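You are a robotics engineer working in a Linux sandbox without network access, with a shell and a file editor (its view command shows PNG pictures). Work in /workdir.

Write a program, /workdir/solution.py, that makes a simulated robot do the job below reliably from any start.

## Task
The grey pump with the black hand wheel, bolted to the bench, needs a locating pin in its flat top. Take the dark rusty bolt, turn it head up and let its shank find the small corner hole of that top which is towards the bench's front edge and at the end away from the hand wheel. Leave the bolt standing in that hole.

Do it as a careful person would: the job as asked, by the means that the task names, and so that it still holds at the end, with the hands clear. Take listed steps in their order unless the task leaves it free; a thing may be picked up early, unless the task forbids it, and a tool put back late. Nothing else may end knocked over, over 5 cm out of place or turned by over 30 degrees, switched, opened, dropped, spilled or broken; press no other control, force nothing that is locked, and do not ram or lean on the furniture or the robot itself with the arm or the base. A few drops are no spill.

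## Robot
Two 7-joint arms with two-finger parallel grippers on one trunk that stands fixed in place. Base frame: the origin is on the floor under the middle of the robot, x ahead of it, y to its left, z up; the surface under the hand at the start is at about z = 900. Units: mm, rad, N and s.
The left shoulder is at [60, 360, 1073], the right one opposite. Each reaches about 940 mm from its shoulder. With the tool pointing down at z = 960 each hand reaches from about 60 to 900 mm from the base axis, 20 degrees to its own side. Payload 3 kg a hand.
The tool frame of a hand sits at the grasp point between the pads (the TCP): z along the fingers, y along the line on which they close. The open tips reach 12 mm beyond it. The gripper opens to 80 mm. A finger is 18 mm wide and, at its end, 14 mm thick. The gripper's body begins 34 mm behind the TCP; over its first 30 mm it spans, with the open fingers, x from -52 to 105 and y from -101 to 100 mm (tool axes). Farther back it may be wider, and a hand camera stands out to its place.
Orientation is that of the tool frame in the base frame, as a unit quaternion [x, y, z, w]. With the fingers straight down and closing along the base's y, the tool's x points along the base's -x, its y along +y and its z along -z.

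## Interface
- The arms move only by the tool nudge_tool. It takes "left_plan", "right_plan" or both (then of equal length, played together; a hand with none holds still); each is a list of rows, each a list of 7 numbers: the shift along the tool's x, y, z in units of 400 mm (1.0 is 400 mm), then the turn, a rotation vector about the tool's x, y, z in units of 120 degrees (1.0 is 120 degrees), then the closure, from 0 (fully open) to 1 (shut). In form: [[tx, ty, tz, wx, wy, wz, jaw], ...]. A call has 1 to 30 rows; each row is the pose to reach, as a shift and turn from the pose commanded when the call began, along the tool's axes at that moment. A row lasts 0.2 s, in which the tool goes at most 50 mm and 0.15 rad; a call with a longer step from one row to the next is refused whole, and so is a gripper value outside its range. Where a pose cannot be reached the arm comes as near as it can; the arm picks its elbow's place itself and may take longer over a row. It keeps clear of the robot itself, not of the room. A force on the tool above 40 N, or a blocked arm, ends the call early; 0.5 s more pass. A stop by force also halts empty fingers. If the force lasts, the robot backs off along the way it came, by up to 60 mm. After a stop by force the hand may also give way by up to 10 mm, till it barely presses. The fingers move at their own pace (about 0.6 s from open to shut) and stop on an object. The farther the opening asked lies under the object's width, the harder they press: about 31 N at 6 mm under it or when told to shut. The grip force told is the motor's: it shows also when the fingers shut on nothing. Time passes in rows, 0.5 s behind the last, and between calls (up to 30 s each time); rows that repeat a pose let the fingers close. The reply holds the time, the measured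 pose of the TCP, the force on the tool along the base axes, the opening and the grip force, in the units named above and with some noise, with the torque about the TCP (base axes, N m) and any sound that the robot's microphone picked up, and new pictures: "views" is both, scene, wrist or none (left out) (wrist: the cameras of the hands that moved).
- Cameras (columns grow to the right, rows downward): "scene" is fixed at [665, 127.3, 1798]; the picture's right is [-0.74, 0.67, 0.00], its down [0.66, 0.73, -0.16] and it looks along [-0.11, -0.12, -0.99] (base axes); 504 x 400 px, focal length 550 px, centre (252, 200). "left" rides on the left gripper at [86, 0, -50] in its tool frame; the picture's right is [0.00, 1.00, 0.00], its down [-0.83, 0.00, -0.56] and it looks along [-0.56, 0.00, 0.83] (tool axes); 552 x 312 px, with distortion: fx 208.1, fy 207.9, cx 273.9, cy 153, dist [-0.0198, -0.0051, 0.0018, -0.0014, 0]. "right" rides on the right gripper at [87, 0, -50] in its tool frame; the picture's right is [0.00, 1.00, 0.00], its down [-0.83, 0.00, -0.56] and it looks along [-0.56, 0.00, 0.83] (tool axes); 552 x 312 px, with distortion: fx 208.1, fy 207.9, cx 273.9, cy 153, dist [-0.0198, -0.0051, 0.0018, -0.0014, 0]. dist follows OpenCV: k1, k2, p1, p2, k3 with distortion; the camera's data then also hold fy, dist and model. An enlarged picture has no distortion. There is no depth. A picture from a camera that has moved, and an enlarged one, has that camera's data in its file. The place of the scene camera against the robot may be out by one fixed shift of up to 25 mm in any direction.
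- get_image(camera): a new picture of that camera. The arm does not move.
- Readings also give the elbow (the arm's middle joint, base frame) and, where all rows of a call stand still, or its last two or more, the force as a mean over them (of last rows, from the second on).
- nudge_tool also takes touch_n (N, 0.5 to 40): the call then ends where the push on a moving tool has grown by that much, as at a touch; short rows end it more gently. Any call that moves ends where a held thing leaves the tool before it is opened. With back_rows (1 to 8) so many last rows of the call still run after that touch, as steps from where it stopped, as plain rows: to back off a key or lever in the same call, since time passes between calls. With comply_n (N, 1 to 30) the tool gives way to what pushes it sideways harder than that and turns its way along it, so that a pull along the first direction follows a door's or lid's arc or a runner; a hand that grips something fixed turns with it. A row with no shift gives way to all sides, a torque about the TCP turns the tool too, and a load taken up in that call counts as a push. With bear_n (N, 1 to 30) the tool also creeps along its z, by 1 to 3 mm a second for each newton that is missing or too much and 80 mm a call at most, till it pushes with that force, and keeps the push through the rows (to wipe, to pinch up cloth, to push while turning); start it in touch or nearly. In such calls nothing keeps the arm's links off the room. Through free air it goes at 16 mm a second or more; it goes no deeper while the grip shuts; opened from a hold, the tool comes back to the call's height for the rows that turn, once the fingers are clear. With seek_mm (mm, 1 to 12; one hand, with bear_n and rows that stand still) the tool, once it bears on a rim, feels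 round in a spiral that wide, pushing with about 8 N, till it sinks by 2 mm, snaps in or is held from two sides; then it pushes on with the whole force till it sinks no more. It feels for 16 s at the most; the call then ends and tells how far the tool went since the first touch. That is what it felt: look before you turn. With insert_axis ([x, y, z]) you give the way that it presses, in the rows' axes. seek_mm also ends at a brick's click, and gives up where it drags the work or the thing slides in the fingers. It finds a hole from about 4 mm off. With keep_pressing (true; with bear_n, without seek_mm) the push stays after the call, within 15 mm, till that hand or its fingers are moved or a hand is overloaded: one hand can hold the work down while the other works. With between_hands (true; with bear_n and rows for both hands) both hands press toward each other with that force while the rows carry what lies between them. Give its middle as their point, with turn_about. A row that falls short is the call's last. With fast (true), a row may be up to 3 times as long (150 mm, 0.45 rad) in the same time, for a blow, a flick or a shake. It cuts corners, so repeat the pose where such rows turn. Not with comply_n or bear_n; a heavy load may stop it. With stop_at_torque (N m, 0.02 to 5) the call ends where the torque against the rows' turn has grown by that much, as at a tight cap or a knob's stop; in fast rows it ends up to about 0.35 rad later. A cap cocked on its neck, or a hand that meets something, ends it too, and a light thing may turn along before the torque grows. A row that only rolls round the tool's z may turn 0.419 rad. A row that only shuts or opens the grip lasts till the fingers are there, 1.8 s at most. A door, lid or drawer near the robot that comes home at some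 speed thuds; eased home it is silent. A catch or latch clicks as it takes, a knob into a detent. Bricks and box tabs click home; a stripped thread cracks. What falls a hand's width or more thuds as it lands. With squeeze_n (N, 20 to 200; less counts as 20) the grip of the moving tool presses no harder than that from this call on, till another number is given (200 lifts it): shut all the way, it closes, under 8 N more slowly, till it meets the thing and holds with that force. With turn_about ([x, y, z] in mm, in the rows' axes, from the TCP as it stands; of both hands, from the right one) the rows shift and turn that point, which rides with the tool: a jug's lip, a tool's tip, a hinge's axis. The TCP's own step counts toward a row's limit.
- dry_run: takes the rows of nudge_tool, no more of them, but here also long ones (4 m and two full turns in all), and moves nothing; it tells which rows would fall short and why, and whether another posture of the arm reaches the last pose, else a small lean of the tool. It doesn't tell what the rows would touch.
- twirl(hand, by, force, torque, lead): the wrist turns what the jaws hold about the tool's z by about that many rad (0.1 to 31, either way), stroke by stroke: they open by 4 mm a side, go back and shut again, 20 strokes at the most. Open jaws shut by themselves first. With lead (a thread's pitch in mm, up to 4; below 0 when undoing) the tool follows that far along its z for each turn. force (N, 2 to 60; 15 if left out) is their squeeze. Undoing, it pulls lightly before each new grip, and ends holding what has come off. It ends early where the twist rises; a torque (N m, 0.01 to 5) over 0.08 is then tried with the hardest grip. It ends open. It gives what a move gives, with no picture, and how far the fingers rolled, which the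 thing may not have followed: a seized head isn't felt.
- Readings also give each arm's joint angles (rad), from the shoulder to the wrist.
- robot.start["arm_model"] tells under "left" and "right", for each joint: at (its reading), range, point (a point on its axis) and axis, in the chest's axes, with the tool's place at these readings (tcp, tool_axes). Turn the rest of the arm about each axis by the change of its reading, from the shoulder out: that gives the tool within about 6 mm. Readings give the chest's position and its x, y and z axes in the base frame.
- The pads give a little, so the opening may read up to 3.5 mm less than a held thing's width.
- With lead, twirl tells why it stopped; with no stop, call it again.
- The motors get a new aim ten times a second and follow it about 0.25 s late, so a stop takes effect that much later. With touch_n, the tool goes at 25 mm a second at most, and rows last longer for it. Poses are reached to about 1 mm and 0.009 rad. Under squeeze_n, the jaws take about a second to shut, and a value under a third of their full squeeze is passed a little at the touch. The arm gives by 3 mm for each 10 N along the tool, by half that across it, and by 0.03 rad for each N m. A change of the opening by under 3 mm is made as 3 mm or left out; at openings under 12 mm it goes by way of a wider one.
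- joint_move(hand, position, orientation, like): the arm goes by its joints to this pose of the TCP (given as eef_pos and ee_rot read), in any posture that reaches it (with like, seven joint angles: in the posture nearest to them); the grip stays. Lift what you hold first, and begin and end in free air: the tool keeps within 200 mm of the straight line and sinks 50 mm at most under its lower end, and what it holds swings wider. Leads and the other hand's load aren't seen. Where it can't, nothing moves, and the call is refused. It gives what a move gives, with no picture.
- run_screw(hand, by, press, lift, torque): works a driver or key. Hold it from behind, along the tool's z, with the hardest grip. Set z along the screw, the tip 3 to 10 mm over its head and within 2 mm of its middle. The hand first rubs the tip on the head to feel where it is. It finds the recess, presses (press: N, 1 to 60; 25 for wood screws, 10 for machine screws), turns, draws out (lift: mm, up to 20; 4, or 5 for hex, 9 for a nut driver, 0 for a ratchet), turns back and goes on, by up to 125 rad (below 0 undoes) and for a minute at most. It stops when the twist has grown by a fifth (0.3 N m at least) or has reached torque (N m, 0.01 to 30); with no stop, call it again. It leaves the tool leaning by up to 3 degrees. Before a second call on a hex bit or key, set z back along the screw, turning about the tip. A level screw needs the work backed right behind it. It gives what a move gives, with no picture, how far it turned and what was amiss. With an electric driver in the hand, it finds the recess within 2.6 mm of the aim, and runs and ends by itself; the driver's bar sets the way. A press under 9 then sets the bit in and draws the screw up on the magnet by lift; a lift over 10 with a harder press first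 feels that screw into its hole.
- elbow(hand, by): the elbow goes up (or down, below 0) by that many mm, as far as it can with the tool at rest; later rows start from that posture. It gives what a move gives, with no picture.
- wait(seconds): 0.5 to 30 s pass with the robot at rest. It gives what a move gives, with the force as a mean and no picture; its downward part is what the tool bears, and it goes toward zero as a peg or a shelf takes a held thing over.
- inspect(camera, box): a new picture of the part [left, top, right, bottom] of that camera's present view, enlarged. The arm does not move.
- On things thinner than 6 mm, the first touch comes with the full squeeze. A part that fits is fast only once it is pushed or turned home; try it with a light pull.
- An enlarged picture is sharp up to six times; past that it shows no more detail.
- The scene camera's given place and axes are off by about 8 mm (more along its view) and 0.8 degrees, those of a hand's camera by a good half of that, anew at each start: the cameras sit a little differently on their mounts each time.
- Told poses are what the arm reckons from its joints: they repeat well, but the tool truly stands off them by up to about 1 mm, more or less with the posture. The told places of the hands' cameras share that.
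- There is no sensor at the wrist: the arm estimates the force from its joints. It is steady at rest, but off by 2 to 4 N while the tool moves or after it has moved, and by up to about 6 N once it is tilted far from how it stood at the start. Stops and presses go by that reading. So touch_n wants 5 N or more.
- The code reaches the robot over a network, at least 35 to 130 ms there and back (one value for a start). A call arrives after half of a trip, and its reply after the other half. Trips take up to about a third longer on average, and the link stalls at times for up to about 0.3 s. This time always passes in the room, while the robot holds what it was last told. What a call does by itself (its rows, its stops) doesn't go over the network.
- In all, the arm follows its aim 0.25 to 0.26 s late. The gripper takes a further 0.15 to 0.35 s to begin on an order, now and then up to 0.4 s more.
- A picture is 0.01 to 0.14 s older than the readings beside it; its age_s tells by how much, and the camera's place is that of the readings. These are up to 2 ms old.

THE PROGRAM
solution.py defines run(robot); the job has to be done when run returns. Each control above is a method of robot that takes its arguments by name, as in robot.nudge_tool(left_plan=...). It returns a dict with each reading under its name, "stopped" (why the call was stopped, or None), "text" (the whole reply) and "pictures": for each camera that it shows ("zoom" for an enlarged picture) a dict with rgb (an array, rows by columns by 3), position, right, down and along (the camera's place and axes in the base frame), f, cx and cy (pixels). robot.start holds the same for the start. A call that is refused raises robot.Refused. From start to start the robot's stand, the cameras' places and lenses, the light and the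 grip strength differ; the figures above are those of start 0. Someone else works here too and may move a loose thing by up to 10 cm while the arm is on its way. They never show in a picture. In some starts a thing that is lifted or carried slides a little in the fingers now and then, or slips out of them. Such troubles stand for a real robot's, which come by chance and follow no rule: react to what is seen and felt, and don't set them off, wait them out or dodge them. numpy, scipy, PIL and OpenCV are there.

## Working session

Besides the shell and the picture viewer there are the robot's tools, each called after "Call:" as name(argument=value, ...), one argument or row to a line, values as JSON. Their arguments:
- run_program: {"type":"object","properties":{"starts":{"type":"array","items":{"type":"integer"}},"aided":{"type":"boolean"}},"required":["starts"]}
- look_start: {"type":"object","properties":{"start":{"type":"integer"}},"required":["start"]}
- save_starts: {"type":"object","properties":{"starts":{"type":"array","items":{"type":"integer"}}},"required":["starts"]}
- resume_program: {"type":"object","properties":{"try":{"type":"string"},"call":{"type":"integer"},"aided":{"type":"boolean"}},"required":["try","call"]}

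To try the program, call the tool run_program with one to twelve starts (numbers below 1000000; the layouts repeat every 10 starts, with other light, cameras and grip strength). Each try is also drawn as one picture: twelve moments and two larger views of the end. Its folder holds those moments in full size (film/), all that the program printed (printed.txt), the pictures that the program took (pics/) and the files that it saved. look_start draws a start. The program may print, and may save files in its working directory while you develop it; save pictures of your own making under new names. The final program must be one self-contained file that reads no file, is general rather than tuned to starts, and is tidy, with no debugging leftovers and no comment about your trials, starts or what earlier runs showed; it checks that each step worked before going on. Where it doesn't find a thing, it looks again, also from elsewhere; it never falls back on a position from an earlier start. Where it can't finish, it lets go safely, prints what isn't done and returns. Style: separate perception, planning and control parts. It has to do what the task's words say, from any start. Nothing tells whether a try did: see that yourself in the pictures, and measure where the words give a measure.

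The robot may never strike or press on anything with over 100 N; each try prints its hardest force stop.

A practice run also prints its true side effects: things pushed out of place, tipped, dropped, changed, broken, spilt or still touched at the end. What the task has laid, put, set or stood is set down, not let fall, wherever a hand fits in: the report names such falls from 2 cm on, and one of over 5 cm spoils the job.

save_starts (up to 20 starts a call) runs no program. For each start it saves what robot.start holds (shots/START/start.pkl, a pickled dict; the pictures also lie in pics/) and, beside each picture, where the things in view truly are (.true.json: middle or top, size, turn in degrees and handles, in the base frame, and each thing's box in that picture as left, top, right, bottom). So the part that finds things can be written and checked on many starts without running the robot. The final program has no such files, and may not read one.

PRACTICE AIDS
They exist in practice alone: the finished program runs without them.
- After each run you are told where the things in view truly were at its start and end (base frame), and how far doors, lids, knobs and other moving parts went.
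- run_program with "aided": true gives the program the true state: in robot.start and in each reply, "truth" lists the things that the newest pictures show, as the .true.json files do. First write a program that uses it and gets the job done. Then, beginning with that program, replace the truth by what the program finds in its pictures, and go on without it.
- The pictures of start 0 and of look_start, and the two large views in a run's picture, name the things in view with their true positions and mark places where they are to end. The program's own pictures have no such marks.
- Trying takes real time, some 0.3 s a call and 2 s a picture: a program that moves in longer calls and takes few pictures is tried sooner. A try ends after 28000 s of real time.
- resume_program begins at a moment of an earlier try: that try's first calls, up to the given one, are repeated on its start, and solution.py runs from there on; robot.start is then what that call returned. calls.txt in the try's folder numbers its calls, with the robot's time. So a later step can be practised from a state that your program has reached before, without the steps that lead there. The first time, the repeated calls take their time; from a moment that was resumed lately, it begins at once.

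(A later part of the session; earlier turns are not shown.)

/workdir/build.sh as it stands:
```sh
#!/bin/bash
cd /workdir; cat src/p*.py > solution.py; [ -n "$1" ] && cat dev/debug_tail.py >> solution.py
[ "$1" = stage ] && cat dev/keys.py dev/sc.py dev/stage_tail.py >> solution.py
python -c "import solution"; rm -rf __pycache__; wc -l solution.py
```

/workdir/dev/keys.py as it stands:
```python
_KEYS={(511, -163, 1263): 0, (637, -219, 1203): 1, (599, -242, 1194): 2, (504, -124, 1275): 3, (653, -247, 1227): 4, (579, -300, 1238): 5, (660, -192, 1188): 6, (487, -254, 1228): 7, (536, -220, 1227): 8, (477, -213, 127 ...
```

```bash
cd /workdir && cat src/p5*.py src/p6*.py
```

```text
# ------------------------------------------------------------------ planning

NOMINAL_BENCH = 900.0
RIGHT_SHOULDER = np.array([60.0, -360.0, 1073.0])
WRIST_IN_TOOL, WRIST_REACH = np.array([0.0, 0.0, -210.0]), 785.0
ROLL_MIDDLE, ROLL_SPAN = 0.78, 2.7      # the wrist's range, counted from facing outward
PITCH_RANGE = np.radians([-2, 25])      # of the fingers under the level, at the hole
CAMERA_IN_TOOL = Pose(np.array([86.0, 0.0, -50.0]), frame([-0.56, 0, 0.83], [1, 0, 0]))
GRIPPER_RIM = np.array([(x, side * y, -34.0) for side in (-1, 1) for x, y in (
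    (-52, 0), (-45, 50), (-35, 101), (35, 101), (70, 60), (105, 45), (105, 0))])
FINGER_REACH, FINGERTIP_HALF_WIDTH = 12.3, 7.5
GRIP_FROM_TIP = 23.0                    # the pads' middle along the bolt, just under its head


def pointing_down(at, yaw=0.0, lean=0.0):
    """Tool pose with the fingers down (leaning forward by lean), the camera behind them."""
    return Pose(np.array(at, float), frame(heading(yaw, lean - np.pi / 2), -heading(yaw)))


def roll_of(tool):
    """How far the right wrist is rolled from the middle of its range, with the fingers down."""
    roll = azimuth_of(tool.axes[:, 1]) - np.pi / 2 - azimuth_of(tool.at - RIGHT_SHOULDER)
    return (roll - ROLL_MIDDLE + np.pi) % (2 * np.pi) - np.pi


def yaw_of(tool):
    """The direction that the right camera faces, counted without a jump in the wrist's range."""
    return azimuth_of(tool.at - RIGHT_SHOULDER) + ROLL_MIDDLE + roll_of(tool)


def overreach(tool):
    """By how far the right wrist would have to come nearer to its shoulder, on the level."""
    x, y, z = tool.apply(WRIST_IN_TOOL) - RIGHT_SHOULDER
    return max(0.0, np.hypot(x, y) - np.sqrt(WRIST_REACH ** 2 - z ** 2))


def within_reach(tool):
    return tool.shifted(-overreach(tool) * heading(azimuth_of(tool.at - RIGHT_SHOULDER)))


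BENCH_MIDDLE = np.array([700.0, 100.0, NOMINAL_BENCH])
LEFT_REST = pointing_down([480, 400, 1230])
PAD_VIEWPOINTS = [pointing_down(at, lean=-0.52)
                  for at in ([470, -200, 1080], [480, -60, 1080], [520, -320, 1100])]
BENCH_VIEWPOINTS = [pointing_down(at, np.radians(yaw)) for at, yaw in (
    ([660, -90, 1090], 0), ([650, 110, 1130], 30), ([540, -60, 1100], 0),
    ([700, -250, 1090], 20), ([540, 170, 1140], 45), ([540, -300, 1100], 0))]


def viewpoints_near(point):
    """The bench's viewpoints, the nearest to a point first."""
    return sorted(BENCH_VIEWPOINTS, key=lambda pose: np.linalg.norm(pose.at - point))


def target_hole(pump):
    """Of the corner holes away from the hand wheel, the one nearer the bench's front."""
    return min(pump.apply(HOLES[FAR_FROM_WHEEL]), key=lambda hole: hole[0])


class Grasp(NamedTuple):
    """Fingers astride the shank, with the hand's camera at the head's end."""
    skew: float     # of the pads against the shank, which they square as they shut
    lean: float     # of the fingers towards the tip, for a longer reach

    @property
    def tcp_height(self):
        """Of the TCP over what the fingertips stand on."""
        return FINGER_REACH * np.cos(self.lean) + FINGERTIP_HALF_WIDTH * np.sin(self.lean)

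    def pose(self, bolt, clearance=0.0):
        """The tool's pose with the fingertips that far over the bolt's support."""
        tool = pointing_down(bolt.apply([0, 0, GRIP_FROM_TIP]),
                             azimuth_of(-bolt.axes[:, 2]) + self.skew, self.lean)
        rise = support_under(bolt) + self.tcp_height - tool.at[2]
        return tool.shifted(tool.axes[:, 2] * rise / tool.axes[2, 2] + clearance * UP)


def plan_grasp(bolt, pump):
    """The plainest grasp that the arm reaches with the gripper clear of the pump; or None."""
    def cost(grasp):
        tool = grasp.pose(bolt)
        too_rolled = abs(roll_of(tool)) - ROLL_SPAN
        in_pump = depth_in_pump(pump, tool.apply(GRIPPER_RIM))
        excess = np.maximum([overreach(tool), 300 * too_rolled, in_pump], 0).sum()
        return excess + 5 * (abs(grasp.skew) + grasp.lean)

    best = min((Grasp(skew, lean) for skew in (0, -0.25, 0.25, -0.5, 0.5)
                for lean in (0, 0.13, 0.26)), key=cost)
    return best if cost(best) < 35 else None


def between_pads(tool, bolt):
    """The bolt in the tool frame once the pads have squared it between them."""
    lying = tool.inverse() @ bolt
    axis = unit(lying.axes[:, 2] * [1, 0, 1])
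    gripped = lying.apply([0, 0, GRIP_FROM_TIP]) * [1, 0, 1]
    return Pose(gripped - GRIP_FROM_TIP * axis, frame(axis, [0, 1, 0]))


def approach_azimuth(pump):
    """The fingers come in level from the end away from the wheel, clear of the plungers."""
    return azimuth_of(pump.axes[:, 1]) - np.radians(5)


def upright_pose(pump, held, tip):
    """Tool pose that holds the bolt head up, as nearly as the arm allows, with its tip there."""
    pitch = np.clip(np.arctan2(-held.axes[2, 2], held.axes[0, 2]), *PITCH_RANGE)
    axes = frame(heading(approach_azimuth(pump), -pitch), UP)
    return Pose(tip - axes @ held.at, axes)


def staging_pose(pump, hole):
    """Short of the pump, where the hand has room to turn between pointing down and level.

    The turn starts with the camera facing across the approach, which keeps the elbow up.
    """
    approach = approach_azimuth(pump)
    return pointing_down(hole - 190 * heading(approach) + 50 * UP, approach - np.pi / 2)


def observer_poses(pump, hole):
    """Poses from which the left camera sees the hole, and the held bolt from its side."""
    poses = []
    for round_by, rise in np.radians([(35, 27), (82, 25), (58, 25)]):
        eye = hole + 260 * heading(approach_azimuth(pump) + round_by, rise)
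        poses.append(Pose(eye, frame(hole - 40 * UP - eye, -UP)) @ CAMERA_IN_TOOL.inverse())
    return poses


# ------------------------------------------------------------------- control

OPEN, WIDE, AJAR, SHUT = 0.0, 0.68, 0.8, 1.0
SHIFT_UNIT, TURN_UNIT = 400.0, np.radians(120)
TURN_STEP, MOST_ROWS = 0.12, 28


class Setback(Exception):
    """A step did not work; the job may be taken up again."""


class Arm:
    """One arm with its gripper and its camera.

    The joint readings are coarse, so the tool's pose is taken from the camera's at each
    picture and then carried on by the commanded steps, as long as the readings agree.
    """

    def __init__(self, robot, side):
        self.robot, self.side = robot, side
        self.jaw = OPEN
        self.mount = IDENTITY
        self.tool, self.opening = self.readings(robot.start)
        self.first_tool, self.first_picture = self.tool, robot.start["pictures"][side]
        self.tool_in_camera = View(self.first_picture).camera.inverse() @ self.tool

    def readings(self, reply):
        axes = Rotation.from_quat(reply[f"{self.side}_ee_rot"]).as_matrix()
        return (Pose(np.array(reply[f"{self.side}_eef_pos"], float), axes),
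                reply[f"{self.side}_grip_width"])

    def is_at(self, goal, within):
        twist = twist_between(self.tool, goal)
        return np.linalg.norm(twist[:3]) < within and np.linalg.norm(twist[3:]) < within / 100

    def play(self, twists, **options):
        """Run rows of shifts and turns in the tool's axes; returns why they stopped, if so."""
        rows = [[*map(float, t[:3] / SHIFT_UNIT), *map(float, t[3:] / TURN_UNIT), self.jaw]
                for t in twists]
        reply = self.robot.nudge_tool(**{f"{self.side}_plan": rows}, **options)
        measured, self.opening = self.readings(reply)
        self.tool = self.tool @ twist_motion(twists[-1])
        if reply["stopped"] or not self.is_at(measured, 2.0):
            self.tool = measured
        return reply["stopped"]

    def travel(self, goal, step, **options):
        """Go straight to a pose in rows of that length; returns why it stopped, if it did."""
        for _ in range(5):
            twist = twist_between(self.tool, goal)
            count = int(max(np.linalg.norm(twist[:3]) / step,
                            np.linalg.norm(twist[3:]) / TURN_STEP)) + 1
            rows = [twist * (k + 1) / count for k in range(min(count, MOST_ROWS))]
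            stopped = self.play(rows + rows[-1:], **options)
            if stopped or count <= MOST_ROWS:
                break
        return stopped

    def move(self, goal, step=40.0, **options):
        """Go through free air, as near to the pose as the arm can."""
        stopped = self.travel(goal, step, **options)
        if stopped:
            raise Setback(f"the {self.side} arm was stopped on its way ({stopped})")

    def reach(self, goal, step=40.0, **options):
        """As move, for a pose that has to be reached."""
        for _ in range(2):
            self.move(goal, step, **options)
            if self.is_at(goal, 2.5):
                return
        raise Setback(f"the {self.side} arm cannot reach its pose")

    def reach_gently(self, goal):
        """As reach, close to things: slowly, and stopping at a light touch."""
        self.reach(goal, step=5, touch_n=12)

    def swing(self, goal):
        """Move between poses that point down, rolling the way that the wrist allows."""
        yaws = yaw_of(self.tool), yaw_of(goal)
        if abs(yaws[1] - yaws[0]) > 2.0:
            self.move(pointing_down((self.tool.at + goal.at) / 2, np.mean(yaws)))
        self.move(goal)

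    def rise_to(self, height, step=25.0):
        if self.tool.at[2] < height - 1:
            self.move(self.tool.shifted((height - self.tool.at[2]) * UP), step)

    def feel_towards(self, goal, force=5.0):
        """Go slowly; True if something was touched on the way."""
        return bool(self.travel(goal, 1.0, touch_n=force))

    def seek_downwards(self):
        """Bear lightly on a rim, feel round for the hole and sink into it."""
        down = [float(part) for part in -UP @ self.tool.axes]
        self.play(np.zeros((3, 6)), bear_n=7, seek_mm=2, insert_axis=down)

    def grip(self, jaw):
        self.jaw = jaw
        self.play(np.zeros((5, 6)))

    def holds_shank(self):
        return self.jaw == SHUT and 2.0 < self.opening < 2 * SHANK_RADIUS + 0.8

    def view_of(self, picture):
        view = View(picture, self.mount)
        self.tool = view.camera @ self.mount.inverse() @ self.tool_in_camera
        return view

    def look(self):
        return self.view_of(self.robot.get_image(camera=self.side)["pictures"][self.side])

    def look_at(self, points, margin):
        """An enlarged view that takes in these points, and a margin (mm) round them."""
        wide = View(self.first_picture, self.mount)
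        points = (self.first_tool @ self.tool.inverse()).apply(points)
        pixels = wide.project(points)
        size = np.array(wide.grey.shape[::-1])
        needed = np.ptp(pixels, axis=0) + 2 * margin / wide.pixel_size(points.mean(axis=0))
        extent = size * np.clip((needed / size).max(), 1 / 6, 1)
        middle = (pixels.min(axis=0) + pixels.max(axis=0)) / 2
        corner = np.clip(middle - extent / 2, 0, size - extent)
        box = [int(edge) for edge in (*corner, *(corner + extent))]
        return self.view_of(self.robot.inspect(camera=self.side, box=box)["pictures"]["zoom"])
```

```bash
cd /workdir && cat src/p7*.py; cat dev/sc.py; ls dev
```

```text
# ------------------------------------------------------------------- the job

ATTEMPTS = 6
PASSING_HEIGHT = 25.0       # of the bolt's tip over the pump's top, as it is brought in
AIMING_HEIGHT = 9.0
SURELY_IN = 7.0             # depth under the top at which the tip can only be in the hole


class Unfinished(Exception):
    """The job cannot be carried on."""


class Job:
    """The right hand handles the bolt; the left one lends its camera."""

    def __init__(self, robot):
        self.hand, self.observer = Arm(robot, "right"), Arm(robot, "left")
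        self.bench = NOMINAL_BENCH
        self.pump = self.hole = self.staging = None
        self.picked_at = None       # the hand's pose at the last grasp
        self.held = None            # the bolt's pose in the tool frame

    def do(self):
        self.observer.move(LEFT_REST)
        self.calibrate_camera()
        self.find_pump()
        for _ in range(ATTEMPTS):
            self.held = None
            try:
                self.pick_up(self.find_bolt())
                self.carry_to_hole()
                self.insert()
                self.let_go()
            except Setback as setback:
                print(f"Setback: {setback}.")
            self.clear_hand()
            done = self.held is not None and self.bolt_stands()
            self.observer.move(LEFT_REST)
            if done:
                return
        raise Unfinished("every attempt failed")

    # Finding things

    def calibrate_camera(self):
        hand = self.hand
        pads = np.array([[x, y, 3] for x in (-9, 9) for y in (-50, 50)])
        for viewpoint in PAD_VIEWPOINTS:
            hand.move(viewpoint)
            view = hand.look_at(hand.tool.apply(pads), 20)
            mount = fit_mount(view, hand.tool, hand.opening)
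            if mount is not None:
                hand.mount = mount
                return
        raise Unfinished("the right camera could not be set against its fingers")

    def find_pump(self):
        for viewpoint in viewpoints_near(BENCH_MIDDLE):
            self.hand.swing(viewpoint)
            for guess in spot_pump(self.hand.look(), self.bench):
                self.pump = fit_pump(self.hand.look_at(guess.apply(HOLES), 15), guess)
                if self.pump is not None:
                    self.hole = target_hole(self.pump)
                    self.staging = staging_pose(self.pump, self.hole)
                    self.bench = self.hole[2] - PUMP_HEIGHT
                    return
        raise Unfinished("the pump was not found")

    def see_bolt_near(self, guess):
        ends = guess.apply([[0, 0, 0], [0, 0, BOLT_LENGTH]])
        return fit_lying_bolt(self.hand.look_at(ends, 12), guess)

    def find_bolt(self):
        for viewpoint in viewpoints_near(self.staging.at):
            self.hand.swing(viewpoint)
            for guess in spot_bolts(self.hand.look(), self.bench, self.pump):
                bolt = self.see_bolt_near(guess)
                if bolt is not None:
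                    return bolt
        raise Unfinished("the bolt was not found on the bench")

    # Taking the bolt

    def close_in(self, bolt, grasp, clearance):
        """Bring the fingers over the bolt, and keep looking till it is right under them."""
        for _ in range(4):
            self.hand.reach_gently(grasp.pose(bolt, clearance))
            bolt = self.see_bolt_near(bolt)
            if bolt is None:
                raise Setback("the bolt is no longer where it was seen")
            if self.hand.is_at(grasp.pose(bolt, clearance), 5.0):
                return bolt
        raise Setback("the fingers could not be lined up with the bolt")

    def straddle(self, bolt, grasp):
        """Set the fingertips down on both sides of the shank, just under the head."""
        hand = self.hand
        for _ in range(3):
            hand.move(grasp.pose(bolt, 4.0), step=2)
            if not hand.feel_towards(grasp.pose(bolt, -6.0)):
                raise Setback("the fingers did not meet what the bolt lies on")
            bolt = rested_on(bolt, hand.tool.at[2] - grasp.tcp_height)
            bolt = self.see_bolt_near(bolt) or bolt
            along, across, _ = twist_between(hand.tool, grasp.pose(bolt))[:3]
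            if abs(along) < 0.9 and abs(across) < 2.0:
                break
        return bolt

    def pick_up(self, bolt):
        hand = self.hand
        grasp = plan_grasp(bolt, self.pump)
        if grasp is None:
            raise Unfinished("the bolt lies where the fingers cannot get at it")
        hand.jaw = WIDE if grasp.skew else AJAR
        hand.swing(within_reach(grasp.pose(bolt, 120)))
        for clearance in (45, 9):
            bolt = self.close_in(bolt, grasp, clearance)
        bolt = self.straddle(bolt, grasp)
        hand.grip(SHUT)
        if not hand.holds_shank():
            raise Setback("the fingers did not close on the shank")
        self.picked_at, self.held = hand.tool, between_pads(hand.tool, bolt)

    def check_hold(self):
        if not self.hand.holds_shank():
            raise Setback("the bolt has left the fingers")

    def tip_pose(self, height):
        """The hand's pose with the bolt upright and its tip that high over the hole."""
        return upright_pose(self.pump, self.held, self.hole + height * UP)

    def carry_to_hole(self):
        hand = self.hand
        hand.rise_to(self.staging.at[2])
        self.check_hold()
        hand.swing(self.staging)
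        hand.move(Pose(self.staging.at, self.tip_pose(0).axes))
        self.check_hold()
        hand.reach(self.tip_pose(PASSING_HEIGHT))
        self.check_hold()

    # Watching with the other hand

    def observe(self, span):
        """A view of pump and bolt from the left camera, registered on the holes; or None."""
        scene = np.vstack([self.pump.apply(HOLES), self.hole + 55 * UP])
        view = self.observer.look_at(scene, 4 + span)
        correction = register_to_pump(view, self.pump, span)
        if correction is None:
            return None
        self.observer.mount = self.observer.mount @ correction
        view.camera = view.camera @ correction
        return view

    def observations(self):
        """Views from the left camera: from where it is, then from other places."""
        poses = observer_poses(self.pump, self.hole)
        for pose in sorted(poses, key=lambda pose: not self.observer.is_at(pose, 10)):
            if not self.observer.is_at(pose, 10):
                self.observer.move(pose)
                self.observe(span=20)
            view = self.observe(span=3)
            if view is not None:
                yield view

    def measure_grip(self):
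        """See from two sides how the bolt sits in the fingers now."""
        tool, fits = self.hand.tool, []
        for view in self.observations():
            held = fit_held_bolt(view, tool, self.held)
            if held is None:
                continue
            for other_eye, other in fits:
                tip, misfit = triangulate([(view.camera.at, tool.apply(held.at)),
                                           (other_eye, tool.apply(other.at))])
                if misfit < 1.0:
                    axis = held.axes[:, 2] + other.axes[:, 2]
                    return Pose(tool.inverse().apply(tip), frame(axis, [0, 1, 0]))
            fits.append((view.camera.at, held))
        return None

    def bolt_stands(self):
        return any(stands_in_hole(view, self.hole) for view in self.observations())

    # Setting it in the hole

    def aim(self):
        """Hold the bolt upright just over the hole, till a fresh look shows it there."""
        for _ in range(5):
            self.hand.reach_gently(self.tip_pose(AIMING_HEIGHT))
            self.check_hold()
            held = self.measure_grip()
            if held is None:
                continue
            self.held = held
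            if angle_between((self.tip_pose(0) @ held).axes[:, 2], UP) > 0.1:
                raise Setback("the bolt sits too crooked in the fingers")
            if self.hand.is_at(self.tip_pose(AIMING_HEIGHT), 4.0):
                return
        raise Setback("the bolt could not be aimed at the hole")

    def is_in_hole(self):
        self.check_hold()
        offset = self.hand.tool.apply(self.held.at) - self.hole
        return offset[2] < -SURELY_IN and np.linalg.norm(offset[:2]) < 3.0

    def insert(self):
        hand = self.hand
        for _ in range(3):
            self.aim()
            hand.move(self.tip_pose(4.0), step=2)
            hand.feel_towards(self.tip_pose(-HOLE_DEPTH - 0.5), force=6)
            if not self.is_in_hole():
                hand.seek_downwards()
            if self.is_in_hole():
                return
            hand.rise_to(self.tip_pose(AIMING_HEIGHT + 5).at[2], step=4)
        raise Setback("the shank did not find the hole")

    def let_go(self):
        back = -heading(approach_azimuth(self.pump))
        self.hand.grip(AJAR)
        self.hand.move(self.hand.tool.shifted(25 * back + 3 * UP), step=8)

    # Getting clear

    def lay_bolt_back(self):
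        hand = self.hand
        hand.swing(self.picked_at.shifted((self.staging.at[2] - self.picked_at.at[2]) * UP))
        hand.travel(self.picked_at.shifted(22 * UP), step=25)
        hand.feel_towards(self.picked_at.shifted(-3 * UP))
        hand.grip(AJAR)
        hand.rise_to(self.staging.at[2])

    def clear_hand(self):
        """Leave the hand empty, open and pointing down, well over the bench."""
        hand = self.hand
        if hand.jaw == SHUT and not hand.holds_shank():
            hand.grip(AJAR)
        hand.rise_to(self.staging.at[2])
        if hand.tool.axes[2, 2] > -0.9:
            hand.move(Pose(self.staging.at, hand.tool.axes))
            hand.move(self.staging)
        if hand.holds_shank():
            self.lay_bolt_back()
        hand.grip(OPEN)

    def give_up(self):
        """If the hand is still shut, set its load down on whatever lies under it."""
        hand = self.hand
        if hand.jaw == SHUT:
            above = hand.tool
            hand.travel(above.shifted((self.bench - above.at[2]) * UP), step=4, touch_n=6)
            hand.grip(OPEN)
            hand.travel(above, step=25)


def run(robot):
    job = Job(robot)
    try:
        job.do()
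    except (Unfinished, Setback, robot.Refused) as trouble:
        print(f"Not done: the bolt is not known to stand in the hole, as {trouble}.")
        job.give_up()
    else:
        print("Done: the bolt stands head up in the pump's front corner hole.")
_SC={0:(70,70,-7,0,.26),1:(100,0,-7,0,.26),2:(18,222,0,0,.26,82),3:(40,30,258,np.pi),4:(10,30,90),5:(30,10,180),6:(10,0,-75),7:(-95,60,135),8:('staging',(30,20,0)),9:(70,-77,0,0,0,14),10:('lift',(0,0,20)),11:(-10,99,-5)}
base.py
cap.py
common.py
debug_tail.py
edit.py
fitpad.py
fitpad2.py
geo.py
keys.py
kin.py
log.sh
multi.py
ov_a.png
ov_b.png
pick.py
sc.py
sheet.py
stage_tail.py
summ.py
t1.png
t10.py
t11.py
t2.png
t3.png
t3.py
t4.py
t5.py
t6.py
t7.py
t8.py
t9.py
t_bolt.py
t_bolt2.py
t_pump.py
```

```bash
cd /workdir && ./build.sh stage && cat dev/stage_tail.py && cat dev/debug_tail.py
```

```text
1086 solution.py
def _put(job,dx,dy,yaw,skew=0,lean=0,dz=0):
    keep=G['plan_grasp']; g=Grasp(skew,lean)
    bolt=job.find_bolt(); G['plan_grasp']=lambda *a:g
    job.pick_up(bolt); G['plan_grasp']=keep
    target=lying_bolt(bolt_middle(bolt)+[dx,dy,0],np.radians(yaw)+np.pi,job.bench+dz)
    job.hand.rise_to(1032); job.picked_at=g.pose(target)
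    job.lay_bolt_back(); job.clear_hand()
def _drop(job,where,off=(0,0,0)):
    job.pick_up(job.find_bolt()); h=job.hand
    if where=='lift': h.rise_to(950+off[2])
    else:
        job.carry_to_hole()
        h.move(Pose(job.staging.at+off,h.tool.axes) if where=='staging' else h.tool.shifted(np.array(off)),step=10)
    h.grip(AJAR); job.clear_hand()
_fp=Job.find_pump
def _staged(job):
    _fp(job); sc=_SC[_KEYS[tuple(round(x) for x in job.hand.robot.start['right_eef_pos'])]]
    (_drop if isinstance(sc[0],str) else _put)(job,*sc); job.held=None
    _log('STAGED',sc)
Job.find_pump=_staged


# ---- development logging
import builtins, pickle, time
_LOG=[]; _T={'t':0,'n':0}
np.set_printoptions(precision=2,suppress=True,linewidth=200)
def _log(*a): builtins.print('%6.1f'%_T['t'],*a,file=open('out.txt','a'))
def print(*a): _log(*a); builtins.print(*a)
def _wrap(owner,name,after):
    f=getattr(owner,name) if isinstance(owner,type) else owner[name]
    def g(*a,**k):
        r=f(*a,**k); after(r,*a,**k); return r
    setattr(owner,name,g) if isinstance(owner,type) else owner.__setitem__(name,g)
def _read(r,s,reply):
    _T['t']=reply['t']; s.reply={k:v for k,v in reply.items() if k!='pictures'}
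def _play(r,s,tw,**k):
    _log('  play',s.side[0],len(tw),k or '','->',s.tool.at,'e',s.reply[s.side+'_eef_pos']-s.tool.at,'w',s.opening,'F',s.reply[s.side+'_contact_force'],'q',np.round(s.reply[s.side+'_joint angles'],1),'elb',round(s.reply[s.side+'_elbow'][2]),r or '')
def _look(v,s,*a,**k):
    _T['n']+=1; v.n=_T['n']
    cv2.imwrite('v%03d.png'%v.n,v.rgb[...,::-1].astype(np.uint8))
    _LOG.append(dict(n=v.n,side=s.side,camera=(v.camera.at,v.camera.axes),focal=v.focal,centre=v.centre,dist=v.dist,tool=(_JOB.hand.tool.at,_JOB.hand.tool.axes),opening=_JOB.hand.opening,
        held=_JOB.held and (_JOB.held.at,_JOB.held.axes),pump=_JOB.pump and (_JOB.pump.at,_JOB.pump.axes),bench=_JOB.bench))
    pickle.dump(_LOG,open('views.pkl','wb'))
def _init(r,s,robot):
    global _JOB; _JOB=s
G=globals()
_wrap(Arm,'readings',_read); _wrap(Arm,'play',_play); _wrap(Arm,'look',_look); _wrap(Arm,'look_at',_look); _wrap(Job,'__init__',_init)
_wrap(G,'fit_mount',lambda r,v,*a:_log('mount',v.n,r and r.at))
_wrap(G,'fit_pump',lambda r,v,*a:_log('pump',v.n,r and (r.apply(HOLES[0]),r.axes[:2,0])))
_wrap(G,'fit_holes',lambda r,v,*a,**k:_log('   holes',v.n,r[1]*1))
_wrap(G,'register_to_pump',lambda r,v,*a:_log('register',v.n,r and r.at))
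_wrap(G,'spot_bolts',lambda r,v,*a:_log('spot',v.n,[bolt_middle(b)[:2].round().tolist() for b in r]))
_wrap(G,'fit_bolt',lambda r,v,*a:_log('   fit',v.n,bolt_middle(r[0]),r[0].axes[:,2],round(r[1],2)))
_wrap(G,'fit_held_bolt',lambda r,v,T,h:_log('held',v.n,r and (r.at,round(np.degrees(np.arctan2(-r.axes[2,2],r.axes[0,2])),1),T.apply(r.at)-_JOB.hole)))
_wrap(G,'triangulate',lambda r,*a:_log('tri',_JOB.hand.tool.inverse().apply(r[0]),round(r[1],2)))
_wrap(G,'stands_in_hole',lambda r,v,*a:_log('stands',v.n,r))
_wrap(Arm,'feel_towards',lambda r,s,*a,**k:_log('felt',r,s.tool.at,s.tool.apply(_JOB.held.at)-_JOB.hole if _JOB.held else ''))
_wrap(Arm,'seek_downwards',lambda r,s:_log('sought',s.tool.apply(_JOB.held.at)-_JOB.hole))
_wrap(G,'between_pads',lambda r,*a:_log('grasp',r.at))
_wrap(G,'plan_grasp',lambda r,b,*a:_log('plan',r and tuple(r),bolt_middle(b),round(np.degrees(azimuth_of(-b.axes[:,2])))))
_wrap(G,'fit_lying_bolt',lambda r,v,*a:_log('lying',v.n,r and bolt_middle(r)))
```

Call:
run_program(
  starts=[0,1,2,3,5,6,10,11],
  aided=true,
)

```text
start 0: the program ran to its end; ended at 135 s after 80 calls; force stops 0; side effects: none; picture: runs/016_start0/film.png
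truly, at the start (base frame, mm): rusty bolt middle [716.0, -65.0, 904.0], turned -97.0 degrees; front right bolt hole top [718.0, 156.0, 970.0], turned -90.0 degrees; left pump plunger middle [740.0, 240.0, 987.0], slid to -0.0 (shut -4.0, open 4.0); worn oil seal middle [740.0, 240.0, 984.0], turned -90.0 degrees; middle pump plunger middle [740.0, 210.0, 991.0], slid to 3.5 (shut -4.0, open 4.0); worn oil seal middle [740.0, 210.0, 984.0], turned -40.0 degrees; worn oil seal middle [740.0, 180.0, 984.0], turned 10.0 degrees; right pump plunger middle [740.0, 180.0, 984.0], slid to -3.5 (shut -4.0, open 4.0); pump hand wheel middle [740.0, 296.0, 948.0], turned to 0.0 degrees (shut 0.0, open 360.0); valve plug middle [660.0, 420.0, 951.0], turned -90.0 degrees; valve plug middle [660.0, 450.0, 951.0], turned -90.0 degrees; valve plug middle [660.0, 480.0, 951.0], turned -90.0 degrees; brass pump head middle [660.0, 450.0, 924.0], turned -90.0 degrees; hex key middle [630.0, 85.0, 902.0], turned -10.0 degrees; scuffed brass spacer middle [651.0, -200.0, 904.0], turned -70.0 degrees; water seal middle [630.0, -231.0, 902.0], turned 10.0 degrees
truly, at the end (base frame, mm): rusty bolt middle [718.0, 156.0, 990.0], turned -176.0 degrees; front right bolt hole top [718.0, 156.0, 970.0], turned -90.0 degrees; small o-ring middle [686.0, -25.0, 902.0], turned 0.0 degrees; small o-ring middle [700.0, -26.0, 901.0], turned -30.0 degrees; small o-ring middle [685.0, -34.0, 901.0], turned -90.0 degrees; back-up washer middle [685.0, -82.0, 902.0], turned -56.0 degrees; back-up washer middle [679.0, -84.0, 902.0], turned -73.0 degrees; back-up washer middle [671.0, -83.0, 901.0], turned -90.0 degrees; large o-ring middle [636.0, -65.0, 901.0], turned 0.0 degrees; large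 o-ring middle [627.0, -63.0, 902.0], turned -70.0 degrees; torn carton flap middle [714.0, -126.0, 907.0], turned to -0.0 degrees (shut 0.0, open 120.0); large o-ring middle [619.0, -86.0, 901.0], turned 20.0 degrees; hex key middle [630.0, 85.0, 902.0], turned -10.0 degrees; oil seal middle [693.0, -168.0, 902.0], turned -82.0 degrees; torn carton middle [793.0, -142.0, 907.0], turned -90.0 degrees; oil seal middle [670.0, -173.0, 902.0], turned -90.0 degrees
truly, parts that move: left pump plunger slides from -4 (shut) to 4 (open) mm: -0 at the start, -0 to -0 on the way, -0 at the end; middle pump plunger slides from -4 (shut) to 4 (open) mm: 3.5 at the start, 3.5 to 3.5 on the way, 3.5 at the end; right pump plunger slides from -4 (shut) to 4 (open) mm: -3.5 at the start, -3.5 to -3.5 on the way, -3.5 at the end; pump hand wheel turns from 0 (shut) to 360 (open) degrees: 0 at the start, 0 to 0 on the way, 0 at the end; torn carton flap turns from 0 (shut) to 120 (open) degrees: -0 at the start, -0 to -0 on the way, -0 at the end
Setback: the fingers did not close on the shank.
Done: the bolt stands head up in the pump's front corner hole.

start 1: the program ran to its end; ended at 107 s after 63 calls; force stops 0; side effects: none; picture: runs/016_start1/film.png
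truly, at the start (base frame, mm): rusty bolt middle [766.0, -115.0, 904.0], turned -97.0 degrees; front right bolt hole top [768.0, 106.0, 970.0], turned -90.0 degrees; scuffed brass spacer middle [702.0, -249.0, 904.0], turned -70.0 degrees; water seal middle [680.0, -281.0, 902.0], turned 10.0 degrees; oil seal middle [720.0, -223.0, 902.0], turned -90.0 degrees; large o-ring middle [669.0, -136.0, 901.0], turned 20.0 degrees; water seal middle [699.0, -292.0, 902.0], turned -50.0 degrees; oil seal middle [735.0, -242.0, 902.0], turned -60.0 degrees; oil seal middle [743.0, -218.0, 902.0], turned -82.0 degrees; clean brass spacer middle [728.0, -277.0, 904.0], turned -12.0 degrees; large o-ring middle [677.0, -113.0, 902.0], turned -70.0 degrees; large o-ring middle [686.0, -115.0, 901.0], turned 0.0 degrees; water seal middle [725.0, -303.0, 902.0], turned -90.0 degrees; torn carton flap middle [764.0, -176.0, 907.0], turned to -0.0 degrees (shut 0.0, open 120.0); back-up washer middle [721.0, -133.0, 901.0], turned -90.0 degrees; back-up washer middle [729.0, -134.0, 902.0], turned -73.0 degrees
truly, at the end (base frame, mm): rusty bolt middle [768.0, 106.0, 990.0], turned -179.0 degrees; front right bolt hole top [768.0, 106.0, 970.0], turned -90.0 degrees; small o-ring middle [736.0, -75.0, 902.0], turned 0.0 degrees; small o-ring middle [750.0, -76.0, 901.0], turned -30.0 degrees; small o-ring middle [735.0, -83.0, 901.0], turned -90.0 degrees; back-up washer middle [735.0, -132.0, 902.0], turned -56.0 degrees; back-up washer middle [729.0, -134.0, 902.0], turned -73.0 degrees; back-up washer middle [721.0, -133.0, 901.0], turned -90.0 degrees; large o-ring middle [686.0, -115.0, 901.0], turned 0.0 degrees; large o-ring middle [677.0, -113.0, 902.0], turned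 -70.0 degrees; torn carton flap middle [764.0, -176.0, 907.0], turned to -0.0 degrees (shut 0.0, open 120.0); large o-ring middle [669.0, -136.0, 901.0], turned 20.0 degrees; hex key middle [680.0, 35.0, 902.0], turned -10.0 degrees; oil seal middle [743.0, -218.0, 902.0], turned -82.0 degrees; torn carton middle [843.0, -192.0, 907.0], turned -90.0 degrees; oil seal middle [720.0, -223.0, 902.0], turned -90.0 degrees
truly, parts that move: torn carton flap turns from 0 (shut) to 120 (open) degrees: -0 at the start, -0 to -0 on the way, -0 at the end; right pump plunger slides from -4 (shut) to 4 (open) mm: -3.5 at the start, -3.5 to -3.5 on the way, -3.5 at the end; middle pump plunger slides from -4 (shut) to 4 (open) mm: 3.5 at the start, 3.5 to 3.5 on the way, 3.5 at the end; left pump plunger slides from -4 (shut) to 4 (open) mm: -0 at the start, -0 to -0 on the way, -0 at the end; pump hand wheel turns from 0 (shut) to 360 (open) degrees: 0 at the start, 0 to 0 on the way, 0 at the end
Done: the bolt stands head up in the pump's front corner hole.

start 2: the program ran to its end; ended at 74 s after 83 calls; force stops 0; side effects: none; picture: runs/016_start2/film.png
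truly, at the start (base frame, mm): rusty bolt middle [716.0, -115.0, 904.0], turned -97.0 degrees; front right bolt hole top [718.0, 106.0, 970.0], turned -90.0 degrees; scuffed brass spacer middle [651.0, -250.0, 904.0], turned -70.0 degrees; water seal middle [630.0, -281.0, 902.0], turned 10.0 degrees; water seal middle [649.0, -292.0, 902.0], turned -50.0 degrees; oil seal middle [670.0, -223.0, 902.0], turned -90.0 degrees; clean brass spacer middle [678.0, -277.0, 904.0], turned -12.0 degrees; oil seal middle [685.0, -242.0, 902.0], turned -60.0 degrees; water seal middle [675.0, -303.0, 902.0], turned -90.0 degrees; oil seal middle [693.0, -218.0, 902.0], turned -82.0 degrees; large o-ring middle [619.0, -136.0, 901.0], turned 20.0 degrees; clean brass spacer middle [703.0, -287.0, 904.0], turned -11.0 degrees; torn carton flap middle [714.0, -176.0, 907.0], turned to -0.0 degrees (shut 0.0, open 120.0); large o-ring middle [627.0, -113.0, 902.0], turned -70.0 degrees; back-up washer middle [671.0, -133.0, 901.0], turned -90.0 degrees; large o-ring middle [636.0, -115.0, 901.0], turned 0.0 degrees
truly, at the end (base frame, mm): rusty bolt middle [734.0, 106.0, 986.0], turned -90.0 degrees; front right bolt hole top [718.0, 106.0, 970.0], turned -90.0 degrees; middle pump plunger middle [740.0, 160.0, 991.0], slid to 3.5 (shut -4.0, open 4.0); left pump plunger middle [740.0, 190.0, 987.0], slid to -0.0 (shut -4.0, open 4.0); worn oil seal middle [740.0, 160.0, 984.0], turned -40.0 degrees; worn oil seal middle [740.0, 190.0, 984.0], turned -90.0 degrees; worn oil seal middle [740.0, 130.0, 984.0], turned 9.0 degrees; right pump plunger middle [740.0, 130.0, 984.0], slid to -3.6 (shut -4.0, open 4.0); pump hand wheel middle [740.0, 246.0, 948.0], turned to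 -0.0 degrees (shut 0.0, open 360.0); hex key middle [630.0, 35.0, 902.0], turned -10.0 degrees; valve plug middle [660.0, 370.0, 951.0], turned -90.0 degrees; valve plug middle [660.0, 400.0, 951.0], turned -90.0 degrees; valve plug middle [660.0, 430.0, 951.0], turned -90.0 degrees; brass pump head middle [660.0, 400.0, 924.0], turned -90.0 degrees; small o-ring middle [686.0, -75.0, 902.0], turned 0.0 degrees; small o-ring middle [685.0, -84.0, 901.0], turned -90.0 degrees
truly, parts that move: torn carton flap turns from 0 (shut) to 120 (open) degrees: -0 at the start, -0 to -0 on the way, -0 at the end; right pump plunger slides from -4 (shut) to 4 (open) mm: -3.5 at the start, -3.6 to -3.4 on the way, -3.6 at the end; middle pump plunger slides from -4 (shut) to 4 (open) mm: 3.5 at the start, 3.5 to 3.5 on the way, 3.5 at the end; left pump plunger slides from -4 (shut) to 4 (open) mm: -0 at the start, -0 to -0 on the way, -0 at the end; pump hand wheel turns from 0 (shut) to 360 (open) degrees: 0 at the start, 0 to 0 on the way, -0 at the end
Not done: the bolt is not known to stand in the hole, as the bolt was not found on the bench.

start 3: the program ran to its end; ended at 122 s after 64 calls; force stops 0; side effects: none; picture: runs/016_start3/film.png
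truly, at the start (base frame, mm): rusty bolt middle [716.0, -65.0, 904.0], turned -97.0 degrees; front right bolt hole top [718.0, 156.0, 970.0], turned -90.0 degrees; left pump plunger middle [740.0, 240.0, 987.0], slid to -0.0 (shut -4.0, open 4.0); worn oil seal middle [740.0, 240.0, 984.0], turned -90.0 degrees; middle pump plunger middle [740.0, 210.0, 991.0], slid to 3.5 (shut -4.0, open 4.0); worn oil seal middle [740.0, 210.0, 984.0], turned -40.0 degrees; valve plug middle [660.0, 420.0, 951.0], turned -90.0 degrees; worn oil seal middle [740.0, 180.0, 984.0], turned 10.0 degrees; right pump plunger middle [740.0, 180.0, 984.0], slid to -3.5 (shut -4.0, open 4.0); valve plug middle [660.0, 450.0, 951.0], turned -90.0 degrees; pump hand wheel middle [740.0, 296.0, 948.0], turned to 0.0 degrees (shut 0.0, open 360.0); valve plug middle [660.0, 480.0, 951.0], turned -90.0 degrees; large o-ring middle [619.0, -86.0, 901.0], turned 20.0 degrees; brass pump head middle [660.0, 450.0, 924.0], turned -90.0 degrees; large o-ring middle [627.0, -63.0, 902.0], turned -70.0 degrees; large o-ring middle [636.0, -65.0, 901.0], turned 0.0 degrees
truly, at the end (base frame, mm): rusty bolt middle [718.0, 156.0, 990.0], turned -153.0 degrees; front right bolt hole top [718.0, 156.0, 970.0], turned -90.0 degrees; small o-ring middle [686.0, -25.0, 902.0], turned 0.0 degrees; small o-ring middle [700.0, -26.0, 901.0], turned -30.0 degrees; small o-ring middle [685.0, -34.0, 901.0], turned -90.0 degrees; back-up washer middle [685.0, -82.0, 902.0], turned -56.0 degrees; back-up washer middle [679.0, -84.0, 902.0], turned -73.0 degrees; back-up washer middle [671.0, -83.0, 901.0], turned -90.0 degrees; large o-ring middle [636.0, -65.0, 901.0], turned 0.0 degrees; large o-ring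 middle [627.0, -63.0, 902.0], turned -70.0 degrees; torn carton flap middle [714.0, -126.0, 907.0], turned to -0.0 degrees (shut 0.0, open 120.0); large o-ring middle [619.0, -86.0, 901.0], turned 20.0 degrees; hex key middle [630.0, 85.0, 902.0], turned -10.0 degrees; oil seal middle [693.0, -168.0, 902.0], turned -82.0 degrees; torn carton middle [793.0, -142.0, 907.0], turned -90.0 degrees; oil seal middle [670.0, -173.0, 902.0], turned -90.0 degrees
truly, parts that move: left pump plunger slides from -4 (shut) to 4 (open) mm: -0 at the start, -0 to -0 on the way, -0 at the end; middle pump plunger slides from -4 (shut) to 4 (open) mm: 3.5 at the start, 3.5 to 3.5 on the way, 3.5 at the end; right pump plunger slides from -4 (shut) to 4 (open) mm: -3.5 at the start, -3.5 to -3.5 on the way, -3.5 at the end; pump hand wheel turns from 0 (shut) to 360 (open) degrees: 0 at the start, 0 to 0 on the way, 0 at the end; torn carton flap turns from 0 (shut) to 120 (open) degrees: -0 at the start, -0 to -0 on the way, -0 at the end
Done: the bolt stands head up in the pump's front corner hole.

start 5: the program ran to its end; ended at 125 s after 62 calls; force stops 0; side effects: none; picture: runs/016_start5/film.png
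truly, at the start (base frame, mm): rusty bolt middle [716.0, -115.0, 904.0], turned -97.0 degrees; front right bolt hole top [718.0, 106.0, 970.0], turned -90.0 degrees; middle pump plunger middle [740.0, 160.0, 991.0], slid to 3.5 (shut -4.0, open 4.0); left pump plunger middle [740.0, 190.0, 987.0], slid to -0.0 (shut -4.0, open 4.0); worn oil seal middle [740.0, 190.0, 984.0], turned -90.0 degrees; worn oil seal middle [740.0, 160.0, 984.0], turned -40.0 degrees; worn oil seal middle [740.0, 130.0, 984.0], turned 10.0 degrees; right pump plunger middle [740.0, 130.0, 984.0], slid to -3.5 (shut -4.0, open 4.0); pump hand wheel middle [740.0, 246.0, 948.0], turned to 0.0 degrees (shut 0.0, open 360.0); valve plug middle [660.0, 370.0, 951.0], turned -90.0 degrees; valve plug middle [660.0, 400.0, 951.0], turned -90.0 degrees; water seal middle [630.0, -281.0, 902.0], turned 10.0 degrees; water seal middle [649.0, -292.0, 902.0], turned -50.0 degrees; scuffed brass spacer middle [652.0, -249.0, 904.0], turned -70.0 degrees; water seal middle [675.0, -303.0, 902.0], turned -90.0 degrees; valve plug middle [660.0, 430.0, 951.0], turned -90.0 degrees
truly, at the end (base frame, mm): rusty bolt middle [718.0, 106.0, 990.0], turned 165.0 degrees; front right bolt hole top [718.0, 106.0, 970.0], turned -90.0 degrees; small o-ring middle [686.0, -75.0, 902.0], turned 0.0 degrees; small o-ring middle [700.0, -76.0, 901.0], turned -30.0 degrees; small o-ring middle [685.0, -83.0, 901.0], turned -90.0 degrees; back-up washer middle [685.0, -132.0, 902.0], turned -56.0 degrees; back-up washer middle [679.0, -134.0, 902.0], turned -73.0 degrees; back-up washer middle [671.0, -133.0, 901.0], turned -90.0 degrees; large o-ring middle [636.0, -115.0, 901.0], turned 0.0 degrees; large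 o-ring middle [627.0, -113.0, 902.0], turned -70.0 degrees; torn carton flap middle [714.0, -176.0, 907.0], turned to -0.0 degrees (shut 0.0, open 120.0); large o-ring middle [619.0, -136.0, 901.0], turned 20.0 degrees; hex key middle [630.0, 35.0, 902.0], turned -10.0 degrees; oil seal middle [693.0, -218.0, 902.0], turned -82.0 degrees; torn carton middle [793.0, -192.0, 907.0], turned -90.0 degrees; oil seal middle [670.0, -223.0, 902.0], turned -90.0 degrees
truly, parts that move: middle pump plunger slides from -4 (shut) to 4 (open) mm: 3.5 at the start, 3.5 to 3.5 on the way, 3.5 at the end; left pump plunger slides from -4 (shut) to 4 (open) mm: -0 at the start, -0 to -0 on the way, -0 at the end; right pump plunger slides from -4 (shut) to 4 (open) mm: -3.5 at the start, -3.5 to -3.5 on the way, -3.5 at the end; pump hand wheel turns from 0 (shut) to 360 (open) degrees: 0 at the start, 0 to 0 on the way, 0 at the end; torn carton flap turns from 0 (shut) to 120 (open) degrees: -0 at the start, -0 to -0 on the way, -0 at the end
Done: the bolt stands head up in the pump's front corner hole.

start 6: the program ran to its end; ended at 105 s after 59 calls; force stops 0; side effects: none; picture: runs/016_start6/film.png
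truly, at the start (base frame, mm): rusty bolt middle [716.0, -65.0, 904.0], turned -97.0 degrees; front right bolt hole top [718.0, 156.0, 970.0], turned -90.0 degrees; scuffed brass spacer middle [651.0, -200.0, 904.0], turned -70.0 degrees; oil seal middle [670.0, -173.0, 902.0], turned -90.0 degrees; oil seal middle [685.0, -192.0, 902.0], turned -60.0 degrees; clean brass spacer middle [678.0, -227.0, 904.0], turned -12.0 degrees; oil seal middle [693.0, -168.0, 902.0], turned -82.0 degrees; water seal middle [630.0, -231.0, 902.0], turned 10.0 degrees; water seal middle [649.0, -242.0, 902.0], turned -50.0 degrees; clean brass spacer middle [703.0, -237.0, 904.0], turned -11.0 degrees; water seal middle [675.0, -253.0, 902.0], turned -90.0 degrees; torn carton flap middle [714.0, -126.0, 907.0], turned to -0.0 degrees (shut 0.0, open 120.0); middle pump plunger middle [740.0, 210.0, 991.0], slid to 3.5 (shut -4.0, open 4.0); back-up washer middle [679.0, -84.0, 902.0], turned -73.0 degrees; back-up washer middle [685.0, -82.0, 902.0], turned -56.0 degrees; back-up washer middle [671.0, -83.0, 901.0], turned -90.0 degrees
truly, at the end (base frame, mm): rusty bolt middle [718.0, 156.0, 990.0], turned 165.0 degrees; front right bolt hole top [718.0, 156.0, 970.0], turned -90.0 degrees; small o-ring middle [686.0, -25.0, 902.0], turned 0.0 degrees; small o-ring middle [700.0, -26.0, 901.0], turned -30.0 degrees; small o-ring middle [685.0, -34.0, 901.0], turned -90.0 degrees; back-up washer middle [685.0, -82.0, 902.0], turned -56.0 degrees; back-up washer middle [679.0, -84.0, 902.0], turned -73.0 degrees; back-up washer middle [671.0, -83.0, 901.0], turned -90.0 degrees; large o-ring middle [636.0, -65.0, 901.0], turned 0.0 degrees; large o-ring middle [627.0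, -63.0, 902.0], turned -70.0 degrees; torn carton flap middle [714.0, -126.0, 907.0], turned to -0.0 degrees (shut 0.0, open 120.0); large o-ring middle [619.0, -86.0, 901.0], turned 20.0 degrees; hex key middle [630.0, 85.0, 902.0], turned -10.0 degrees; oil seal middle [693.0, -168.0, 902.0], turned -82.0 degrees; torn carton middle [793.0, -142.0, 907.0], turned -90.0 degrees; oil seal middle [670.0, -173.0, 902.0], turned -90.0 degrees
truly, parts that move: torn carton flap turns from 0 (shut) to 120 (open) degrees: -0 at the start, -0 to -0 on the way, -0 at the end; middle pump plunger slides from -4 (shut) to 4 (open) mm: 3.5 at the start, 3.5 to 3.5 on the way, 3.5 at the end; right pump plunger slides from -4 (shut) to 4 (open) mm: -3.5 at the start, -3.5 to -3.5 on the way, -3.5 at the end; left pump plunger slides from -4 (shut) to 4 (open) mm: -0 at the start, -0 to -0 on the way, -0 at the end; pump hand wheel turns from 0 (shut) to 360 (open) degrees: 0 at the start, 0 to 0 on the way, 0 at the end
Done: the bolt stands head up in the pump's front corner hole.

start 10: the program ran to its end; ended at 91 s after 56 calls; force stops 0; side effects: none; picture: runs/016_start10/film.png
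truly, at the start (base frame, mm): rusty bolt middle [716.0, -65.0, 904.0], turned -97.0 degrees; front right bolt hole top [718.0, 156.0, 970.0], turned -90.0 degrees; valve plug middle [660.0, 420.0, 951.0], turned -90.0 degrees; left pump plunger middle [740.0, 240.0, 987.0], slid to -0.0 (shut -4.0, open 4.0); worn oil seal middle [740.0, 240.0, 984.0], turned -90.0 degrees; valve plug middle [660.0, 450.0, 951.0], turned -90.0 degrees; middle pump plunger middle [740.0, 210.0, 991.0], slid to 3.5 (shut -4.0, open 4.0); worn oil seal middle [740.0, 210.0, 984.0], turned -40.0 degrees; valve plug middle [660.0, 480.0, 951.0], turned -90.0 degrees; pump hand wheel middle [740.0, 296.0, 948.0], turned to 0.0 degrees (shut 0.0, open 360.0); worn oil seal middle [740.0, 180.0, 984.0], turned 10.0 degrees; right pump plunger middle [740.0, 180.0, 984.0], slid to -3.5 (shut -4.0, open 4.0); brass pump head middle [660.0, 450.0, 924.0], turned -90.0 degrees; water seal middle [630.0, -231.0, 902.0], turned 10.0 degrees; scuffed brass spacer middle [651.0, -200.0, 904.0], turned -70.0 degrees; water seal middle [649.0, -242.0, 902.0], turned -50.0 degrees
truly, at the end (base frame, mm): rusty bolt middle [718.0, 156.0, 990.0], turned 165.0 degrees; front right bolt hole top [718.0, 156.0, 970.0], turned -90.0 degrees; small o-ring middle [686.0, -25.0, 902.0], turned 0.0 degrees; small o-ring middle [700.0, -26.0, 901.0], turned -30.0 degrees; small o-ring middle [685.0, -34.0, 901.0], turned -90.0 degrees; back-up washer middle [685.0, -82.0, 902.0], turned -56.0 degrees; back-up washer middle [679.0, -84.0, 902.0], turned -73.0 degrees; back-up washer middle [671.0, -83.0, 901.0], turned -90.0 degrees; large o-ring middle [636.0, -65.0, 901.0], turned 0.0 degrees; large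 o-ring middle [627.0, -63.0, 902.0], turned -70.0 degrees; torn carton flap middle [714.0, -126.0, 907.0], turned to -0.0 degrees (shut 0.0, open 120.0); large o-ring middle [619.0, -86.0, 901.0], turned 20.0 degrees; hex key middle [630.0, 85.0, 902.0], turned -10.0 degrees; oil seal middle [693.0, -168.0, 902.0], turned -82.0 degrees; torn carton middle [793.0, -142.0, 907.0], turned -90.0 degrees; oil seal middle [670.0, -173.0, 902.0], turned -90.0 degrees
truly, parts that move: left pump plunger slides from -4 (shut) to 4 (open) mm: -0 at the start, -0 to -0 on the way, -0 at the end; middle pump plunger slides from -4 (shut) to 4 (open) mm: 3.5 at the start, 3.5 to 3.5 on the way, 3.5 at the end; pump hand wheel turns from 0 (shut) to 360 (open) degrees: 0 at the start, 0 to 0 on the way, 0 at the end; right pump plunger slides from -4 (shut) to 4 (open) mm: -3.5 at the start, -3.5 to -3.5 on the way, -3.5 at the end; torn carton flap turns from 0 (shut) to 120 (open) degrees: -0 at the start, -0 to -0 on the way, -0 at the end
Done: the bolt stands head up in the pump's front corner hole.

start 11: the program ran to its end; ended at 105 s after 64 calls; force stops 0; side effects: none; picture: runs/016_start11/film.png
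truly, at the start (base frame, mm): rusty bolt middle [766.0, -115.0, 904.0], turned -97.0 degrees; front right bolt hole top [768.0, 106.0, 970.0], turned -90.0 degrees; water seal middle [680.0, -281.0, 902.0], turned 10.0 degrees; scuffed brass spacer middle [702.0, -249.0, 904.0], turned -70.0 degrees; water seal middle [699.0, -292.0, 902.0], turned -50.0 degrees; oil seal middle [720.0, -223.0, 902.0], turned -90.0 degrees; clean brass spacer middle [728.0, -277.0, 904.0], turned -12.0 degrees; oil seal middle [735.0, -242.0, 902.0], turned -60.0 degrees; water seal middle [725.0, -303.0, 902.0], turned -90.0 degrees; oil seal middle [743.0, -218.0, 902.0], turned -82.0 degrees; clean brass spacer middle [753.0, -287.0, 904.0], turned -11.0 degrees; large o-ring middle [669.0, -136.0, 901.0], turned 20.0 degrees; torn carton flap middle [764.0, -176.0, 907.0], turned to -0.0 degrees (shut 0.0, open 120.0); large o-ring middle [677.0, -113.0, 902.0], turned -70.0 degrees; large o-ring middle [686.0, -115.0, 901.0], turned 0.0 degrees; back-up washer middle [721.0, -133.0, 901.0], turned -90.0 degrees
truly, at the end (base frame, mm): rusty bolt middle [768.0, 106.0, 990.0], turned 167.0 degrees; front right bolt hole top [768.0, 106.0, 970.0], turned -90.0 degrees; small o-ring middle [736.0, -75.0, 902.0], turned 0.0 degrees; small o-ring middle [750.0, -76.0, 901.0], turned -30.0 degrees; small o-ring middle [735.0, -83.0, 901.0], turned -90.0 degrees; back-up washer middle [735.0, -132.0, 902.0], turned -56.0 degrees; back-up washer middle [729.0, -134.0, 902.0], turned -73.0 degrees; back-up washer middle [721.0, -133.0, 901.0], turned -90.0 degrees; large o-ring middle [686.0, -115.0, 901.0], turned 0.0 degrees; large o-ring middle [677.0, -113.0, 902.0], turned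 -70.0 degrees; torn carton flap middle [764.0, -176.0, 907.0], turned to -0.0 degrees (shut 0.0, open 120.0); large o-ring middle [669.0, -136.0, 901.0], turned 20.0 degrees; hex key middle [680.0, 35.0, 902.0], turned -10.0 degrees; oil seal middle [743.0, -218.0, 902.0], turned -82.0 degrees; torn carton middle [843.0, -192.0, 907.0], turned -90.0 degrees; oil seal middle [720.0, -223.0, 902.0], turned -90.0 degrees
truly, parts that move: torn carton flap turns from 0 (shut) to 120 (open) degrees: -0 at the start, -0 to -0 on the way, -0 at the end; right pump plunger slides from -4 (shut) to 4 (open) mm: -3.5 at the start, -3.5 to -3.5 on the way, -3.5 at the end; middle pump plunger slides from -4 (shut) to 4 (open) mm: 3.5 at the start, 3.5 to 3.5 on the way, 3.5 at the end; left pump plunger slides from -4 (shut) to 4 (open) mm: -0 at the start, -0 to -0 on the way, -0 at the end; pump hand wheel turns from 0 (shut) to 360 (open) degrees: 0 at the start, 0 to 0 on the way, 0 at the end
Done: the bolt stands head up in the pump's front corner hole.
```

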